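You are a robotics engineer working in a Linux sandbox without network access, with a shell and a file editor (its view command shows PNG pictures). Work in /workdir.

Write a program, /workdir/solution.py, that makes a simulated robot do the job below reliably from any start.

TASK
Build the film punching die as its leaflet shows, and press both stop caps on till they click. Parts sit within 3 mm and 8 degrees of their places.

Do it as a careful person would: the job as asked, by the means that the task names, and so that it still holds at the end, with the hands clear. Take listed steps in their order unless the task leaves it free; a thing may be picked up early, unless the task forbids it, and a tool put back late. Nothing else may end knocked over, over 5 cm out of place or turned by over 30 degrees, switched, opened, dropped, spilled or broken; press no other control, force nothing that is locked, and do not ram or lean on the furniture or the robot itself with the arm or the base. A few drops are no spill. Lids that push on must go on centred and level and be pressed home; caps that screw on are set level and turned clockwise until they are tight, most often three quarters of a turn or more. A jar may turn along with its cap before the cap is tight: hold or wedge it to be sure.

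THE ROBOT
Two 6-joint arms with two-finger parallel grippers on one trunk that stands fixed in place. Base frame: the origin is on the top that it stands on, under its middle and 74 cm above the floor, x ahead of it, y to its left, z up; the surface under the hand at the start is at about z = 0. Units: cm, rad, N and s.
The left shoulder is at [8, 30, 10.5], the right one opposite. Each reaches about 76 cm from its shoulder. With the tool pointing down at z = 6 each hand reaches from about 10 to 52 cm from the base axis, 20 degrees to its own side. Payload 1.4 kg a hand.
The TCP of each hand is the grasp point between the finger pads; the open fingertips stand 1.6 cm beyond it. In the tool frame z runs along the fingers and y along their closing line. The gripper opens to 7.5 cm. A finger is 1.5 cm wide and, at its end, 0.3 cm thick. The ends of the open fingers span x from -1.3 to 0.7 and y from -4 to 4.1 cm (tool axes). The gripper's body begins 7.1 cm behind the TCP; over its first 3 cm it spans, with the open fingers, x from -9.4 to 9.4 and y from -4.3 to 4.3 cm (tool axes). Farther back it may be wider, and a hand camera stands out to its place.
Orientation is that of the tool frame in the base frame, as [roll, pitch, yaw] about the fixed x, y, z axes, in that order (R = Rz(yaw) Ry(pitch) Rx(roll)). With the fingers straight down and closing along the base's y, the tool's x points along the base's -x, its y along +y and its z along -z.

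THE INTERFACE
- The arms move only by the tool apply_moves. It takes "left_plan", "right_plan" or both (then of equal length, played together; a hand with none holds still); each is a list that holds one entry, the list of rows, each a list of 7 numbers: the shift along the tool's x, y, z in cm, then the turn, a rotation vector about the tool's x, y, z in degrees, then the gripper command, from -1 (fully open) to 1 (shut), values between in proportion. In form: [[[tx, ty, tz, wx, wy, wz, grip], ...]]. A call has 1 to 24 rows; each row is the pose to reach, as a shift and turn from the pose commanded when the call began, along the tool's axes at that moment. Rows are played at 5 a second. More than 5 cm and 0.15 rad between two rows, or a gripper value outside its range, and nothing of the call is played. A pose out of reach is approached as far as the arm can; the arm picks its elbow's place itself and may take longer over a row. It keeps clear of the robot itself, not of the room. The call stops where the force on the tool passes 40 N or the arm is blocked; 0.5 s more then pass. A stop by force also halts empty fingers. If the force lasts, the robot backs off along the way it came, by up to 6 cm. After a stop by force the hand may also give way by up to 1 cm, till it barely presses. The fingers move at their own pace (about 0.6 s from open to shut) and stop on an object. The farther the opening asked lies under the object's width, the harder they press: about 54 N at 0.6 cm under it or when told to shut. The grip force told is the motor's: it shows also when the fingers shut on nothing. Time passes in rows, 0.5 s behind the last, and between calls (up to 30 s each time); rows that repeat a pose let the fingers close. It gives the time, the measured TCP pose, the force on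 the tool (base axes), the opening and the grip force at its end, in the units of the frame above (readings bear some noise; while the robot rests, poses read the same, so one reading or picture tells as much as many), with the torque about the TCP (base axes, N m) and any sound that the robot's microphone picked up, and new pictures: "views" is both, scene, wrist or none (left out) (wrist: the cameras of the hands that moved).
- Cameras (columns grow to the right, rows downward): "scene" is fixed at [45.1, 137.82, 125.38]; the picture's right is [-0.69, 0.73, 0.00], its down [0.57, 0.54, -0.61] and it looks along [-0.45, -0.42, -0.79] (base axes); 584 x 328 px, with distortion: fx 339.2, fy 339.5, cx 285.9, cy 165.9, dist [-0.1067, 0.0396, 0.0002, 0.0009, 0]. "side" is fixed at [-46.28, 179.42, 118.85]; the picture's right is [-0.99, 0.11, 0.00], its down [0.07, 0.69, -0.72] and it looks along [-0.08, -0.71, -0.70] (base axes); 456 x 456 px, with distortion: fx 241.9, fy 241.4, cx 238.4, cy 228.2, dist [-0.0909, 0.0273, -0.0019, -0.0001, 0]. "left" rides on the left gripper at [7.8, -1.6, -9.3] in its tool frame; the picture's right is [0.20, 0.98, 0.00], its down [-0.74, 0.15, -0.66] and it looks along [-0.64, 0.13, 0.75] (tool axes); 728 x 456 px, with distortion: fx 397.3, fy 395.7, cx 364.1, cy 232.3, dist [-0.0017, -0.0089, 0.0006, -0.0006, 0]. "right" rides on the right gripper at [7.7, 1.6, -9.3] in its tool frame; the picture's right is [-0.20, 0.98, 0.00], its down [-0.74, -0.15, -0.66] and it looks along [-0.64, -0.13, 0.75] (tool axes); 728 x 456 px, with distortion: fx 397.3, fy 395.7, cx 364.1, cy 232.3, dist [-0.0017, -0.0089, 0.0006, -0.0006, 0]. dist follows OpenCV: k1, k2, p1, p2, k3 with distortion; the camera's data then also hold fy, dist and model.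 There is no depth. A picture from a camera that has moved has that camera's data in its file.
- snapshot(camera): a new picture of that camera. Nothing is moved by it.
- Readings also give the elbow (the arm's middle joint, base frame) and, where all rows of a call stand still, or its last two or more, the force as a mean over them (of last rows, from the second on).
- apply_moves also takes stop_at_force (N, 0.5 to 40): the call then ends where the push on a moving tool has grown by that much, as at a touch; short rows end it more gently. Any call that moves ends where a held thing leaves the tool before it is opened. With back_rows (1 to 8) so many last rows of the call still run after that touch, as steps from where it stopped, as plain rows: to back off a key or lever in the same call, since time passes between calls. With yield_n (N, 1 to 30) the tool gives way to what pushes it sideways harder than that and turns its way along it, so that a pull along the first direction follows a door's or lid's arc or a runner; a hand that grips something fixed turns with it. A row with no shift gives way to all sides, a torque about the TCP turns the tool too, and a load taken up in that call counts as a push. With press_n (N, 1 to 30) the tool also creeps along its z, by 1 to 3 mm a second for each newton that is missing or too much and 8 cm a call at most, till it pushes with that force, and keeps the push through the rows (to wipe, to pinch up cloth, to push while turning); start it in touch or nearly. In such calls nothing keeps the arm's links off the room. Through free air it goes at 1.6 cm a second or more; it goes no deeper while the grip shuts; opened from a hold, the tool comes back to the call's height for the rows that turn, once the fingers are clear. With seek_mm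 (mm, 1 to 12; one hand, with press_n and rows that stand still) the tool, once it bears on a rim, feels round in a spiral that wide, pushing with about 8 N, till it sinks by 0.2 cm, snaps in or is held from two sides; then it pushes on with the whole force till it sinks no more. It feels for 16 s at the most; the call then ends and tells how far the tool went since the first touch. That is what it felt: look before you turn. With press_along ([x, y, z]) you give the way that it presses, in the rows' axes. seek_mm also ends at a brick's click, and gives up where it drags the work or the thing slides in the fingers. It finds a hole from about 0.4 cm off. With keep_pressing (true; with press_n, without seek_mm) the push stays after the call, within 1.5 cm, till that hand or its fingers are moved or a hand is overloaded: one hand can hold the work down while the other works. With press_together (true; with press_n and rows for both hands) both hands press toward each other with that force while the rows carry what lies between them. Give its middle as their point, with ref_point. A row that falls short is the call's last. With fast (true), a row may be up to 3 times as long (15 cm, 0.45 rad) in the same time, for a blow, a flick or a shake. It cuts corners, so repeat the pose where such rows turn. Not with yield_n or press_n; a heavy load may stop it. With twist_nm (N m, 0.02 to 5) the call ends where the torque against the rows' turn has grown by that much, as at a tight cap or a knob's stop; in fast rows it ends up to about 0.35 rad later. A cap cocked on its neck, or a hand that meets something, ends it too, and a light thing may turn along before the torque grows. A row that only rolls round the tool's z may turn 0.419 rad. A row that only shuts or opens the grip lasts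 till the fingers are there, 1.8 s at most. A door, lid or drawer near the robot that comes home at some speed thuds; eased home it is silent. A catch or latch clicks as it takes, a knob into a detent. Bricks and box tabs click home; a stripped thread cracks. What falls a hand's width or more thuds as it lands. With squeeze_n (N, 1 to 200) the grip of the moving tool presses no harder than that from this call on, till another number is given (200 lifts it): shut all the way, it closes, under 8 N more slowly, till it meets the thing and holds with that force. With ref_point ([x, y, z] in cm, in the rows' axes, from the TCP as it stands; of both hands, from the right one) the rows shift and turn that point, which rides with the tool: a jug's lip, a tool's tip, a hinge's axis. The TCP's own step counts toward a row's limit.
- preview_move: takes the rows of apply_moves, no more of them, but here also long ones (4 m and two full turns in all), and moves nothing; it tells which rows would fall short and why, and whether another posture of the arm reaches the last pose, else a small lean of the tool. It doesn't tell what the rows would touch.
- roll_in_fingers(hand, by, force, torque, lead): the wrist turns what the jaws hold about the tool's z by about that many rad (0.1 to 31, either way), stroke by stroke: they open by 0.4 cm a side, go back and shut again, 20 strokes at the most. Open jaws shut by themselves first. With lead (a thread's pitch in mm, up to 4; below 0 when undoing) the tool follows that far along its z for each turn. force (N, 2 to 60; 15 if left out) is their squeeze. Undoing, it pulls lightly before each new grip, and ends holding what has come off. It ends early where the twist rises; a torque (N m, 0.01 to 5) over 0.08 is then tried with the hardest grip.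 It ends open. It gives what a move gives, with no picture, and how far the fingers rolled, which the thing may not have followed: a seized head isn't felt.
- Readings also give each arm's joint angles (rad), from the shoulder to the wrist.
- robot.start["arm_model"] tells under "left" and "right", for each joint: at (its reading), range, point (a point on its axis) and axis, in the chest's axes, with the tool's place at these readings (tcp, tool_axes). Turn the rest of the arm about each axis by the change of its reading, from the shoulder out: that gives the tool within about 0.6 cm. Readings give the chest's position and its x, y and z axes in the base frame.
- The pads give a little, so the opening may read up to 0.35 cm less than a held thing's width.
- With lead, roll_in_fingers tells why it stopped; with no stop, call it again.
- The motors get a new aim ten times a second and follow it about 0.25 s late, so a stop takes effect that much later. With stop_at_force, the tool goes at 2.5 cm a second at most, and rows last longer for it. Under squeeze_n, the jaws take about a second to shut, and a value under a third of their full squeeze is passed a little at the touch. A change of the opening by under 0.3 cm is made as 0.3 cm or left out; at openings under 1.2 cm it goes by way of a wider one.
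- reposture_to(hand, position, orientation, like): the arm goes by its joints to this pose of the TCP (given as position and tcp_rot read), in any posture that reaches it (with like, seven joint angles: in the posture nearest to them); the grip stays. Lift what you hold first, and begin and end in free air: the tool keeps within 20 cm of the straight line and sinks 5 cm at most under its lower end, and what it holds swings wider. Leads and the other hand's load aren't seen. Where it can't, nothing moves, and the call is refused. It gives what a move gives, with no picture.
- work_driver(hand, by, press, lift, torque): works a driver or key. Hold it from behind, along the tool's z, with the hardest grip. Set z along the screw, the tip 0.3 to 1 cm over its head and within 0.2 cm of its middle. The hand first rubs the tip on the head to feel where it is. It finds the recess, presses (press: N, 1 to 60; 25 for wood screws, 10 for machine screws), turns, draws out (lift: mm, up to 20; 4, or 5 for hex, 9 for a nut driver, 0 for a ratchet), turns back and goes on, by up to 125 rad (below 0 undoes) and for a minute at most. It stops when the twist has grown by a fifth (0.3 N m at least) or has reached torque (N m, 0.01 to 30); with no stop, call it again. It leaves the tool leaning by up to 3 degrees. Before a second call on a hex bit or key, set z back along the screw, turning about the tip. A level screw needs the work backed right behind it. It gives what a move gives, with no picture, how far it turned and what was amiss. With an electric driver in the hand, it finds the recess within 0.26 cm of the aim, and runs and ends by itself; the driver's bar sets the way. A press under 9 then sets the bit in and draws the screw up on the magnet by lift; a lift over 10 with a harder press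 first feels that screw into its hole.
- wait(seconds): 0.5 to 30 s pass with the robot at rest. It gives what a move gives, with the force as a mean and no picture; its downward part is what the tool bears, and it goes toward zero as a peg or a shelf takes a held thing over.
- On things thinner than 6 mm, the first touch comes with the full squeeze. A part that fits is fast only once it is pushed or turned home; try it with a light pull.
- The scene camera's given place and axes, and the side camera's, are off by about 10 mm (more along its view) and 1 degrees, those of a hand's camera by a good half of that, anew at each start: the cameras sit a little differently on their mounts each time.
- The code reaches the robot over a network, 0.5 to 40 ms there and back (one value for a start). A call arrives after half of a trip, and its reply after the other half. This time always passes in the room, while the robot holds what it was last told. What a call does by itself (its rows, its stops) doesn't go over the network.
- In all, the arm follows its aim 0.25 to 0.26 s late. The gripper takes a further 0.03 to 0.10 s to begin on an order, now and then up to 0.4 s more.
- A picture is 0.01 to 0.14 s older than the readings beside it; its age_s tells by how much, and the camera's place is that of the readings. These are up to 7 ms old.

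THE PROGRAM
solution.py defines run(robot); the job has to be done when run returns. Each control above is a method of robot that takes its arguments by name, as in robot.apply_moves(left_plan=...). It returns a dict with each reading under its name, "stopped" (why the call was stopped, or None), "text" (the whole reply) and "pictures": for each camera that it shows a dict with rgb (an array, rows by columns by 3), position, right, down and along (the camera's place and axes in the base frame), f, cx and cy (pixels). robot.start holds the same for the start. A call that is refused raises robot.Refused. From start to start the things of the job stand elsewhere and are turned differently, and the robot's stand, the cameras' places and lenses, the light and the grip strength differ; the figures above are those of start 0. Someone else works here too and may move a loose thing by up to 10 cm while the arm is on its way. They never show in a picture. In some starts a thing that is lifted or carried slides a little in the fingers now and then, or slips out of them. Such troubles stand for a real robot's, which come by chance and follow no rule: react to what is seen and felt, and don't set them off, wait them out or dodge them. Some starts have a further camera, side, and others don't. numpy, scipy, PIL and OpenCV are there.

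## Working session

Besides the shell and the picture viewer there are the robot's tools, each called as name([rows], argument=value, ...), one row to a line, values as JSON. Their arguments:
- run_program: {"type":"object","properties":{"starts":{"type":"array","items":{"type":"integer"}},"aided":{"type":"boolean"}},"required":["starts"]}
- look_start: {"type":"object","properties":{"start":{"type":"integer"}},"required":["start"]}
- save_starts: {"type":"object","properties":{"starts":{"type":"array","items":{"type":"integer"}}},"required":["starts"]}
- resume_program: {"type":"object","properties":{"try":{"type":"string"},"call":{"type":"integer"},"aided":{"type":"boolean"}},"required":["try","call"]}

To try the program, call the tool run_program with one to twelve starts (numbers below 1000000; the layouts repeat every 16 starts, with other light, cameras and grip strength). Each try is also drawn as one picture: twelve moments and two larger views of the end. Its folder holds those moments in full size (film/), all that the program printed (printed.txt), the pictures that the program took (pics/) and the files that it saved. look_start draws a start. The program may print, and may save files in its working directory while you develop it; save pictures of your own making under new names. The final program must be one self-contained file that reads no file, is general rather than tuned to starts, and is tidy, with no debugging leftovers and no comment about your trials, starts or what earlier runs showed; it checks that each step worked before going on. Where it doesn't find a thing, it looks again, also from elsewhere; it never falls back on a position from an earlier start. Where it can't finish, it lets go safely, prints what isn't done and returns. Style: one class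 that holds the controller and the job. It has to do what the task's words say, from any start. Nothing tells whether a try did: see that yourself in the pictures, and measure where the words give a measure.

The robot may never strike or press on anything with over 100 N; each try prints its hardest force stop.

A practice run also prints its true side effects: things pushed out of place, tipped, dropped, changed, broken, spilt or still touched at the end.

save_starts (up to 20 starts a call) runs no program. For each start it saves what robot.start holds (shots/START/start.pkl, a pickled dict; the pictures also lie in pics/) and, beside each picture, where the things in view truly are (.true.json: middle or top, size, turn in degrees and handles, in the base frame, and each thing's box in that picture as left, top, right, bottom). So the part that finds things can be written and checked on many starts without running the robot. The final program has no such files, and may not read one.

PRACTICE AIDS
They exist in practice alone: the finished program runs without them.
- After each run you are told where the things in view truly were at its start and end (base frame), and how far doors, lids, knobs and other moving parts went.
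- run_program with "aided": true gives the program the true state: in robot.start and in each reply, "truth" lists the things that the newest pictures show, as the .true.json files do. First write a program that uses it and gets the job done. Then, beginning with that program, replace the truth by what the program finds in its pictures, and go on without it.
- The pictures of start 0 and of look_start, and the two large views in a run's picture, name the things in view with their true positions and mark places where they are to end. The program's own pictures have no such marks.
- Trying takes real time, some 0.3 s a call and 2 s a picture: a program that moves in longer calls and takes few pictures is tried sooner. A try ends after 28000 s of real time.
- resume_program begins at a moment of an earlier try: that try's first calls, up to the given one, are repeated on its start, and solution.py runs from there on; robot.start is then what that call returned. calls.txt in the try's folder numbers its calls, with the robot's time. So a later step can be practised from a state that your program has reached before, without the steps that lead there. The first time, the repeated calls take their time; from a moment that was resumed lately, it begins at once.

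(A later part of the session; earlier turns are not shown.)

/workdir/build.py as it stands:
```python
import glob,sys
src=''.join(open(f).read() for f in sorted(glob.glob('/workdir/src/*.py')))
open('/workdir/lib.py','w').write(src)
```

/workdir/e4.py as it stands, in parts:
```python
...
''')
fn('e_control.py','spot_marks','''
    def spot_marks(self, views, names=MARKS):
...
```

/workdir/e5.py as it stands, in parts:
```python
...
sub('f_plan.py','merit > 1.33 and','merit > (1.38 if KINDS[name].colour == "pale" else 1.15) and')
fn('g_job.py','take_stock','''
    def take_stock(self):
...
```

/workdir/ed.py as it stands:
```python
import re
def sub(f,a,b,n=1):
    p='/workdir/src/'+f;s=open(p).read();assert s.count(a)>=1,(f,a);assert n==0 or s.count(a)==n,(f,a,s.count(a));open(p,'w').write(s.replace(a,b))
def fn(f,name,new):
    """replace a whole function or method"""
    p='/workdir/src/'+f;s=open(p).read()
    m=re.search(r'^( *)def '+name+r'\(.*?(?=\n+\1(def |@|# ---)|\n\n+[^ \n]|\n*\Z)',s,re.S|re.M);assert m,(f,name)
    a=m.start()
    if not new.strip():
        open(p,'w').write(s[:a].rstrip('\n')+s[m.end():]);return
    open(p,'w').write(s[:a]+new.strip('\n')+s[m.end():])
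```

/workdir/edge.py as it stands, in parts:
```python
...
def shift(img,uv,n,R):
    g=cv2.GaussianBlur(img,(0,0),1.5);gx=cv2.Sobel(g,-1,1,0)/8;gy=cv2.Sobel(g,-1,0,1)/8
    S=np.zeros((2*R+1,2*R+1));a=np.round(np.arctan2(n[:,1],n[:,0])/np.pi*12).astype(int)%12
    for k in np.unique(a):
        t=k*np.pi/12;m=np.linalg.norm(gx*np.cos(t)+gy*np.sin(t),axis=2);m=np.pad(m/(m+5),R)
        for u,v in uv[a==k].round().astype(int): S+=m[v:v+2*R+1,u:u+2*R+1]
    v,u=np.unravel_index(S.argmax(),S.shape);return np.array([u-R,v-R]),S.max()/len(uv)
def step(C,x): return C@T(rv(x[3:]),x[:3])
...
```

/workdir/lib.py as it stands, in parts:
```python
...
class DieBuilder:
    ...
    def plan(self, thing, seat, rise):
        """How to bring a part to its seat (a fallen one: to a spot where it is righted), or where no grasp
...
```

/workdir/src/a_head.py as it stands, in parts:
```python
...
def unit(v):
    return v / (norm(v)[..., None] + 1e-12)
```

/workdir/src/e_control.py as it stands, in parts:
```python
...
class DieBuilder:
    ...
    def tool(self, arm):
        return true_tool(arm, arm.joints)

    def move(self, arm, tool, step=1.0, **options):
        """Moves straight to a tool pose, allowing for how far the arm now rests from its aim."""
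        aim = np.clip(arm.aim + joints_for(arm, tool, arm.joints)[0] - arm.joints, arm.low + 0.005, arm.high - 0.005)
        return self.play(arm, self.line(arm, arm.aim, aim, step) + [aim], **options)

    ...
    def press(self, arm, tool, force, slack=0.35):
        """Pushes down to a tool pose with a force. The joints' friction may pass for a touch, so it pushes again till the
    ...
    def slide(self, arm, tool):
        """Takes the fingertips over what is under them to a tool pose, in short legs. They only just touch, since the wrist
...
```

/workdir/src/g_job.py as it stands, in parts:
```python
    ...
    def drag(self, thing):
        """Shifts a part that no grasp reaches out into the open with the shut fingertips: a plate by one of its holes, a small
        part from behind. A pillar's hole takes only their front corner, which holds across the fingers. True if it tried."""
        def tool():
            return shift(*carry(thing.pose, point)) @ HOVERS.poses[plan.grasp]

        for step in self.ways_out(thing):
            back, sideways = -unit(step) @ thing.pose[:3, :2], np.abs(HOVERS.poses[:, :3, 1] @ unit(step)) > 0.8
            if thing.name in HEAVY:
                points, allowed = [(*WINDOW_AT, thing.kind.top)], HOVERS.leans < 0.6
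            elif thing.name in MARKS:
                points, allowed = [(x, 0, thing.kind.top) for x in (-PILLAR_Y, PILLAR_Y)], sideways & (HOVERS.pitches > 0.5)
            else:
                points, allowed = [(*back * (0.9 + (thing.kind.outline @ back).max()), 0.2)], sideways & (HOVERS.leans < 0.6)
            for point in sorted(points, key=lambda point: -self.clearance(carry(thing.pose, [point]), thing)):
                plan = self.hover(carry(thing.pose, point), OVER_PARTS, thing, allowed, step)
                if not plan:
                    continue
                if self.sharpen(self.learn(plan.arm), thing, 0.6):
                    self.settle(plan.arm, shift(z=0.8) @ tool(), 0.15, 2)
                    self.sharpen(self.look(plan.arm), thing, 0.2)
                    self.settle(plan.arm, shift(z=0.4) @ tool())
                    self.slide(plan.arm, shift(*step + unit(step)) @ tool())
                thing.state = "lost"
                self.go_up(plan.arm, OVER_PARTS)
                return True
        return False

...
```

```bash
cd /workdir; python3 - <<'EOF'
from ed import *
fn('e_control.py','slide','''    def slide(self, arm, step):
        """Takes the fingertips down till they just touch, and on by a level step. The wrist gives way, so it goes in legs."""
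        self.press(arm, shift(z=-0.9) @ self.tool(arm), 8)
        end, way = shift(*step) @ self.tool(arm), unit(step)
        for _ in range(8):
            rest = (end - self.tool(arm))[:3, 3] @ way
            if rest < 0.7 or not self.move(arm, shift(*way * min(3.5 - rest, 0)) @ end, 0.4, stop_at_force=20):
                break
''')
sub('g_job.py','self.slide(plan.arm, shift(*step + unit(step)) @ tool())','self.slide(plan.arm, step + unit(step))')
EOF
python3 build.py
sed -n 1,208p src/c_vision.py
```

```text
# ---------------------------------------------------------------- fitting edges

PEAKS = 4


def new_view(picture):
    """A picture without its lens distortion."""
    lens = np.array([(picture["f"], 0, picture["cx"]), (0, picture.get("fy", picture["f"]), picture["cy"]), (0, 0, 1)])
    maps = cv2.initUndistortRectifyMap(lens, np.array(picture.get("dist", np.zeros(5)), float), None, lens, picture["rgb"].shape[1::-1], cv2.CV_32FC1)
    axes = Rotation.from_matrix(np.array([picture["right"], picture["down"], picture["along"]]).T).as_matrix()
    return Bag(rgb=cv2.remap(picture["rgb"].astype(np.float32), *maps, cv2.INTER_CUBIC, borderMode=cv2.BORDER_REPLICATE), lens=lens,
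               given=frame(axes, picture["position"]))


def project(view, camera, points):
    """Pixels of points, and whether they are in the picture."""
    local = (points - camera[:3, 3]) @ camera[:3, :3] @ view.lens.T
    pixels = local[..., :2] / np.maximum(local[..., 2:], 1e-3)
    return pixels, (local[..., 2] > 1) & (pixels > 4).all(-1) & (pixels < np.array(view.rgb.shape[1::-1]) - 5).all(-1)


def sample(image, pixels, how=cv2.INTER_LINEAR):
    return cv2.remap(image, pixels.astype(np.float32), None, how, borderMode=cv2.BORDER_REPLICATE)


def in_sight(view, camera, points, blockers, owners=()):
    """Which points a camera sees past the blockers and past the shapes that the points belong to."""
    seen = project(view, camera, points)[1]
    for shapes, margin in ((blockers, 0.06), (owners, -0.02)):
        for shape, pose in shapes:
            seen[seen] = ~hidden(shape, pose, camera[:3, 3], points[seen], margin)
    return seen


def edge_profiles(view, camera, movers, blockers, origin, reach):
    """For each edge sample in sight: how a twist about origin shifts it across its edge, and the
    places and strengths of the picture's clearest edges along that line."""
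    points, ways = [], []
    for shape, pose in movers:
        local = edge_samples(shape, carry(inv(pose), camera[:3, 3]))
        points.append(carry(pose, local[0]))
        ways.append(local[1] @ pose[:3, :3].T)
    points, ways = np.vstack(points), np.vstack(ways)
    seen = in_sight(view, camera, points, blockers, movers)
    points, ways = points[seen], ways[seen]
    steps = np.arange(-2 * reach - 4, 2 * reach + 5) * 0.5
    if not len(points):
        return np.zeros((0, 6)), np.zeros((0, PEAKS)), np.zeros((0, PEAKS))
    pixels = project(view, camera, points)[0]
    slopes = np.stack([(project(view, camera, points + 0.01 * axis)[0] - pixels) / 0.01 for axis in np.eye(3)], -1)
    along = unit((slopes @ ways[:, :, None])[..., 0])
    across = np.c_[-along[:, 1], along[:, 0]]
    pull = (across[:, None] @ slopes)[:, 0]
    jacobian = np.c_[pull @ origin[:3, :3], np.cross(points - origin[:3, 3], pull) @ origin[:3, :3]]
    colour = sum(sample(view.rgb, (pixels + k * along)[:, None] + steps[:, None] * across[:, None], cv2.INTER_CUBIC) for k in (-1, 0, 1)) / 3
    slope = norm(colour[:, 4:] - colour[:, :-4] + colour[:, 3:-1] - colour[:, 1:-3]) / 3
    before, here, after = slope[:, :-2], slope[:, 1:-1], slope[:, 2:]
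    contrast = here / (0.02 * norm(colour[:, 3:-3]) + 2.5)
    strength = np.where((here >= before) & (here > after), np.clip(np.log(contrast + 1e-3) / 2 + 0.25, 0, 1), 0)
    place = steps[3:-3] + 0.25 * np.clip((before - after) / np.minimum(before - 2 * here + after, -1e-6), -1, 1)
    best = np.argsort(-strength, 1)[:, :PEAKS]
    return jacobian, np.take_along_axis(place, best, 1), np.take_along_axis(strength, best, 1)


def fit(sights, origin, spread, seed=0):
    """Moves shapes together till their edges lie on those of the pictures.

    sights are (view, camera pose, movers, blockers), the last two lists of (shape, pose); spread is how far
    the movers may be off (six standard deviations about origin). Gives the move, the twist x that it
    is, its information matrix, the count of edge samples and the share of them that found an edge.
    """
    random = np.random.default_rng(seed)
    prior = np.diag(1 / np.square(spread))
    x = np.zeros(6)

    def measure(reach):
        move = origin @ untwist(x) @ inv(origin)
        rows = [edge_profiles(view, camera, [(shape, move @ pose) for shape, pose in movers], blockers, move @ origin, reach)
                for view, camera, movers, blockers in sights]
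        return [np.vstack(part) for part in zip(*rows)]

    def settle(starts, widths):
        """Runs all starts downhill at once on the edges found, and gives the best."""
        pairs = (jacobian[:, :, None] * jacobian[:, None]).reshape(-1, 36)
        for width in widths:
            miss = place - (starts @ jacobian.T)[..., None]
            match = strength * np.exp(-0.5 * np.square(miss / width))
            weight = match / (match.sum(-1, keepdims=True) + 0.15) / max(0.5, width) ** 2
            info = (weight.sum(-1) @ pairs).reshape(-1, 6, 6)
            slope = (weight * miss).sum(-1) @ jacobian - (x + starts) @ prior
            starts = starts + np.linalg.solve(info + prior, slope[..., None])[..., 0]
        match = np.sqrt(strength) * np.exp(-0.5 * np.square((place - (starts @ jacobian.T)[..., None]) / 0.7))
        best = (match.max(-1).sum(-1) - 0.5 * np.square((x + starts) / spread).sum(-1)).argmax()
        return starts[best], info[best], np.minimum(1.4 * match[best].max(-1), 1).mean()

    failed = Bag(move=np.eye(4), x=np.zeros(6), info=np.zeros((6, 6)), count=0, share=0.0)
    jacobian = measure(2)[0]
    if len(jacobian) < 12:
        return failed
    scale = np.clip(np.sqrt(np.mean(np.square(jacobian * spread).sum(1))), 1, 25)
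    for scale in (scale, max(1, scale / 3), 0):
        jacobian, place, strength = measure(int(2.5 * scale) + 4)
        if len(jacobian) < 12:
            return failed
        starts = np.zeros((60 if scale else 1, 6))
        if scale:
            cover = inv(prior + jacobian.T @ jacobian / (len(jacobian) * (1.5 * scale) ** 2))
            starts[1:] = random.standard_normal((len(starts) - 1, 6)) @ np.linalg.cholesky(cover).T
        step, info, share = settle(starts, np.geomspace(max(1.0, 0.45 * scale), 0.7, 7))
        x = x + step
    return Bag(move=origin @ untwist(x) @ inv(origin), x=x, info=info, count=len(place), share=share)


# ---------------------------------------------------------------- finding things by their colour

COLOURS = ("bench", "pale", "dark", "yellow", "red", "other")


def bench_colour(views):
    logs = np.log(np.concatenate([cv2.blur(view.rgb, (3, 3))[:200:4, ::4].reshape(-1, 3) for view in views]).clip(0) + 8)
    blue = (logs[:, 2] - logs[:, 0] > 0.25) & (logs[:, 2] - logs[:, 1] > 0.05)
    return np.median(logs[blue] if blue.any() else logs, 0)


def colour_labels(view, bench, blockers):
    """For each pixel 1 + its index in COLOURS, or 0 where the blockers (in the camera's frame) hide it."""
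    logs = np.log(np.maximum(cv2.GaussianBlur(view.rgb, (0, 0), 0.8), 0) + 8) - bench.astype(np.float32)
    red, green, blue = np.moveaxis(logs, -1, 0)
    warm, light = red - blue, logs.mean(-1)
    plain = (np.abs(warm) < 0.1) & (np.abs(light) < 0.6)
    light -= np.median(light[plain]) if plain.mean() > 0.05 else 0
    labels = np.select([red - green > 0.9, (warm > 1.1) & (green - blue > 0.55), (light < -1.1) | (light < -0.33) & (warm > 0.12),
                        (warm > 0.25) & (red - green > 0.08), (warm < 0.25) & (green - blue < 0.14)], [5, 4, 3, 2, 1], 6).astype(np.uint8)
    rows, columns = np.mgrid[0:labels.shape[0]:4, 0:labels.shape[1]:4] + 1.5
    rays = 13 * np.c_[columns.ravel(), rows.ravel(), np.ones(rows.size)] @ inv(view.lens).T
    mask = np.any([hidden(shape, pose, np.zeros(3), 1.3 * rays) for shape, pose in blockers], 0).reshape(rows.shape).astype(np.uint8)
    labels[cv2.resize(cv2.dilate(mask, None), labels.shape[::-1], interpolation=cv2.INTER_NEAREST) > 0] = 0
    return labels


def new_grid(low, high, cell):
    return Bag(low=np.array(low, float), cell=cell, size=tuple(int(n) for n in np.subtract(high, low) / cell))


def from_above(view, camera, image, grid, z):
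    """An image of a view laid onto a grid at height z (rows along y, columns along x)."""
    back = inv(camera)
    plane = np.array([(grid.cell, 0, grid.low[0]), (0, grid.cell, grid.low[1]), (0, 0, z), (0, 0, 1)])
    warp = view.lens @ back[:3] @ plane
    out = cv2.warpPerspective(image, warp, grid.size, flags=cv2.INTER_LINEAR | cv2.WARP_INVERSE_MAP)
    depth = warp[2, 0] * np.arange(grid.size[0]) + warp[2, 1] * np.arange(grid.size[1])[:, None] + warp[2, 2]
    out[(depth < 1) | (depth > 60)] = 0
    return out


def colour_map(sights, colour, grid, z, glare=0.0):
    """From 1, where all views that see a cell show this colour, to -1; 0 where none sees it.
    Glare makes any colour pale, so pale may be given a part of a vote."""
    worth = np.zeros((len(COLOURS) + 1, 2), np.float32)
    worth[1:, 1], worth[COLOURS.index("pale") + 1, 0], worth[COLOURS.index(colour) + 1, 0] = 1, glare, 1
    total = sum(from_above(view, camera, worth[view.labels], grid, z) for view, camera in sights)
    return (2 * total[..., 0] - total[..., 1]) / np.maximum(total[..., 1], 1)


def find_outline(chart, grid, outline, turns, most=4, least=0.9):
    """Where an outline covers a patch of a colour map and no more: (score up to 2, x, y, yaw), best first."""
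    radius = norm(outline).max()
    half = int((radius + 1) / grid.cell) + 1
    rim = cv2.getStructuringElement(cv2.MORPH_ELLIPSE, (2 * max(2, int(0.5 / grid.cell)) + 1,) * 2)
    span = np.pi / 2 if turns == 4 else np.pi
    yaws = np.linspace(0, span, int(span * min(radius / 0.2, 10)), endpoint=False) if turns else [0.0]
    best, angle = np.full(chart.shape, -2, np.float32), np.zeros(chart.shape)
    for yaw in yaws:
        inside = np.zeros((2 * half + 1,) * 2, np.uint8)
        corners = outline @ flat(0, 0, yaw)[:2, :2].T / grid.cell
        corners -= 0.4 * unit(corners)
        cv2.fillConvexPoly(inside, np.rint((corners + half) * 16).astype(np.int32), 1, shift=4)
        ring = cv2.dilate(inside, rim) - inside
        score = cv2.filter2D(chart, -1, inside / inside.sum() - ring / ring.sum(), borderType=cv2.BORDER_CONSTANT)
        angle[score > best] = yaw
        best = np.maximum(best, score)
    found = []
    while len(found) < most and best.max() > least:
        row, column = np.unravel_index(best.argmax(), best.shape)
        found.append((best[row, column], *(grid.low + grid.cell * np.array([column, row])), angle[row, column]))
        cv2.circle(best, (int(column), int(row)), int(0.8 * radius / grid.cell) + 2, -2, -1)
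    return found


def news_in(view, old):
    """Two layers: how much each pixel both stands out from what is round it and differs from an older view
    from the same station, and whether both views see past the hand there."""
    plane, size = np.eye(4)[:, [0, 1, 3]], view.labels.shape[::-1]
    warp = old.lens @ inv(old.camera)[:3] @ plane @ inv(view.lens @ inv(view.camera)[:3] @ plane)
    now, then = (np.log(np.maximum(cv2.GaussianBlur(v.rgb, (0, 0), 1.0), 0) + 8) for v in (view, old))
    then = cv2.warpPerspective(then, warp, size, flags=cv2.INTER_LINEAR | cv2.WARP_INVERSE_MAP, borderMode=cv2.BORDER_REPLICATE)
    valid = (view.labels > 0) & (cv2.warpPerspective(old.labels, warp, size, flags=cv2.INTER_NEAREST | cv2.WARP_INVERSE_MAP) > 0)
    then += np.median((now - then)[valid], 0)
    new = np.maximum(now - cv2.dilate(then, np.ones((5, 5))), cv2.erode(then, np.ones((5, 5))) - now).max(-1)
    odd = np.abs(now - cv2.medianBlur((40 * now).astype(np.uint8), 41) / 40).max(-1)
    return np.dstack([np.clip(10 * np.minimum(new, odd) - 0.7, 0, 1) * valid, valid]).astype(np.float32)


def paint(grid, image, outline, pose, value):
    corners = carry(pose, np.c_[outline, np.zeros(len(outline))])[:, :2]
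    cv2.fillConvexPoly(image, np.rint((corners - grid.low) / grid.cell).astype(np.int32), value)
```

```bash
cd /workdir && ls && cat stub.py && cat e8.py && cat e3.py && wc -l src/*.py && cat build.py
```

```text
__pycache__
ba.py
ba2.py
ba3.py
build.py
cal.py
crop.py
dbg.py
dd.py
dev.py
dv.py
e1.py
e2.py
e3.py
e4.py
e5.py
e6.py
e7.py
e8.py
ed.py
edge.py
edit1.py
edit2.py
edit3.py
edit4.py
fallback1.py
g1.pkl
g2.pkl
geom.py
kfit.py
kin.py
lg
lib.py
mont.py
o0.txt
o1.txt
offers0.pkl
offers1.pkl
pics
poses9.pkl
raw.py
rec.py
replay.py
rp.py
runs
shots
show.py
slides.py
sm.py
solution.py
src
src_old1
src_old2
src_old3
src_old4
src_old5
src_old6
src_old7
src_old8
src_old9
start0
stub.py
t.py
t10.py
t11.py
t12.py
t13.py
t14.py
t15.py
t16.py
t17.py
t18.py
t19.py
t2.py
t20.py
t21.py
t22.py
t23.py
t24.py
t25.py
t26.py
t27.py
t28.py
t29.py
t3.py
t30.py
t31.py
t32.py
t33.py
t34.py
t35.py
t36.py
t4.py
t40.py
t5.py
t6.py
t7.py
t8.py
t9.py
tools_list.py
tplan.py
truth.pkl
v
vis.py
import sys; sys.path.insert(0,'/workdir')
from dbg import *
def run(robot):
    go(robot,most=7)
"""recovery test: lets plates go on the way to the base"""
from dbg import *
import dbg
def run(robot,steps=(2,3,9),ck=None,first=0,last=12):
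    start=int(os.getcwd().split('start')[-1].split('_')[0]);rnd=np.random.default_rng(start)
    todo=set(steps)
    seat=DieBuilder.seat
    def w(s,plan,st,rise):
        k=[i for i,x in enumerate(STEPS) if x[1] is st][0];A=plan.arm
        if k in todo:
            todo.discard(k);s.regard(plan);s.make_way(A)
            tool=s.base.pose@st@inv(A.hold);travel,over,near,_=s.way_down(A,tool,rise+1.2)
            path=A.held.name in HEAVY and s.low_way(A,tool)
            if path: path=path+s.line(A,path[-1],joints_for(A,shift(z=1.)@true_tool(A,near),near)[0],.6)+[near]*4
            else:
                s.go_up(A);path=s.swing(A,A.aim,travel)+s.swing(A,travel,over,.7)+s.swing(A,over,near,.4)
            d=np.array([norm((true_tool(A,q)@A.hold)[:2,3]-s.base.pose[:2,3]) for q in path])
            want=rnd.uniform(1.5,16);n=int(np.argmax(d<want))
            A.is_down=True
            if n>3: s.play(A,path[:n-3])
            path=path[max(n-3,0):n+4];m=min(n,3)
            rows=s.rows(A,path,1.)
            for r in rows[A.hand+'_plan'][0][max(m-1,0):]: r[6]=grip_for(A.width+1.5)
            log('DROP',A.held.name,'at',(true_tool(A,path[m])@A.hold)[:3,3],'base',s.base.pose[:2,3])
            s.read(s.robot.apply_moves(**rows,views='none'));A.aim=A.joints
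            oc=s.come_down
            def cd(*a):
                del s.come_down;s.open_to(A,0);return oc(*a)
            s.come_down=cd
        return seat(s,plan,st,rise)
    DieBuilder.seat=w
    go(robot,ck,first,most=14,last=last)
"""recovery test: lets chosen parts go in mid swing"""
from dbg import *
import dbg
def run(robot,steps=None,ck=None,first=0,last=12):
    start=int(os.getcwd().split('start')[-1].split('_')[0]);rnd=np.random.default_rng(start)
    todo=set(steps if steps is not None else [[0,4,7,10],[1,5,8,11],[0,6,7,11],[1,4,5,6]][start%4])
    seat=DieBuilder.seat
    def w(s,plan,st,rise):
        k=[i for i,x in enumerate(STEPS) if x[1] is st][0];A=plan.arm
        if k in todo:
            todo.discard(k);s.regard(plan);s.make_way(A);s.go_up(A)
            travel,over,_,_=s.way_down(A,s.base.pose@st@inv(A.hold),rise+1.2)
            path=(s.swing(A,A.aim,travel)+s.swing(A,travel,over,.7))[:24];n=rnd.integers(1,max(2,int(len(path)*.6)));path=path[:n+3]
            rows=s.rows(A,path,1.)
            for r in rows[A.hand+'_plan'][0][n:]: r[6]=grip_for(A.width+1.5)
            log('DROP',A.held.name,'at',true_tool(A,path[-2])[:3,3]);A.is_down=True
            s.read(s.robot.apply_moves(**rows,views='none'));A.aim=A.joints;s.open_to(A,0)
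        return seat(s,plan,st,rise)
    DieBuilder.seat=w
    go(robot,ck,first,most=14)
    67 src/a_head.py
   293 src/b_shapes.py
   208 src/c_vision.py
   133 src/d_arm.py
    66 src/d_grasps.py
   399 src/e_control.py
   270 src/f_plan.py
   453 src/g_job.py
  1889 total
import glob,sys
src=''.join(open(f).read() for f in sorted(glob.glob('/workdir/src/*.py')))
open('/workdir/lib.py','w').write(src)
```

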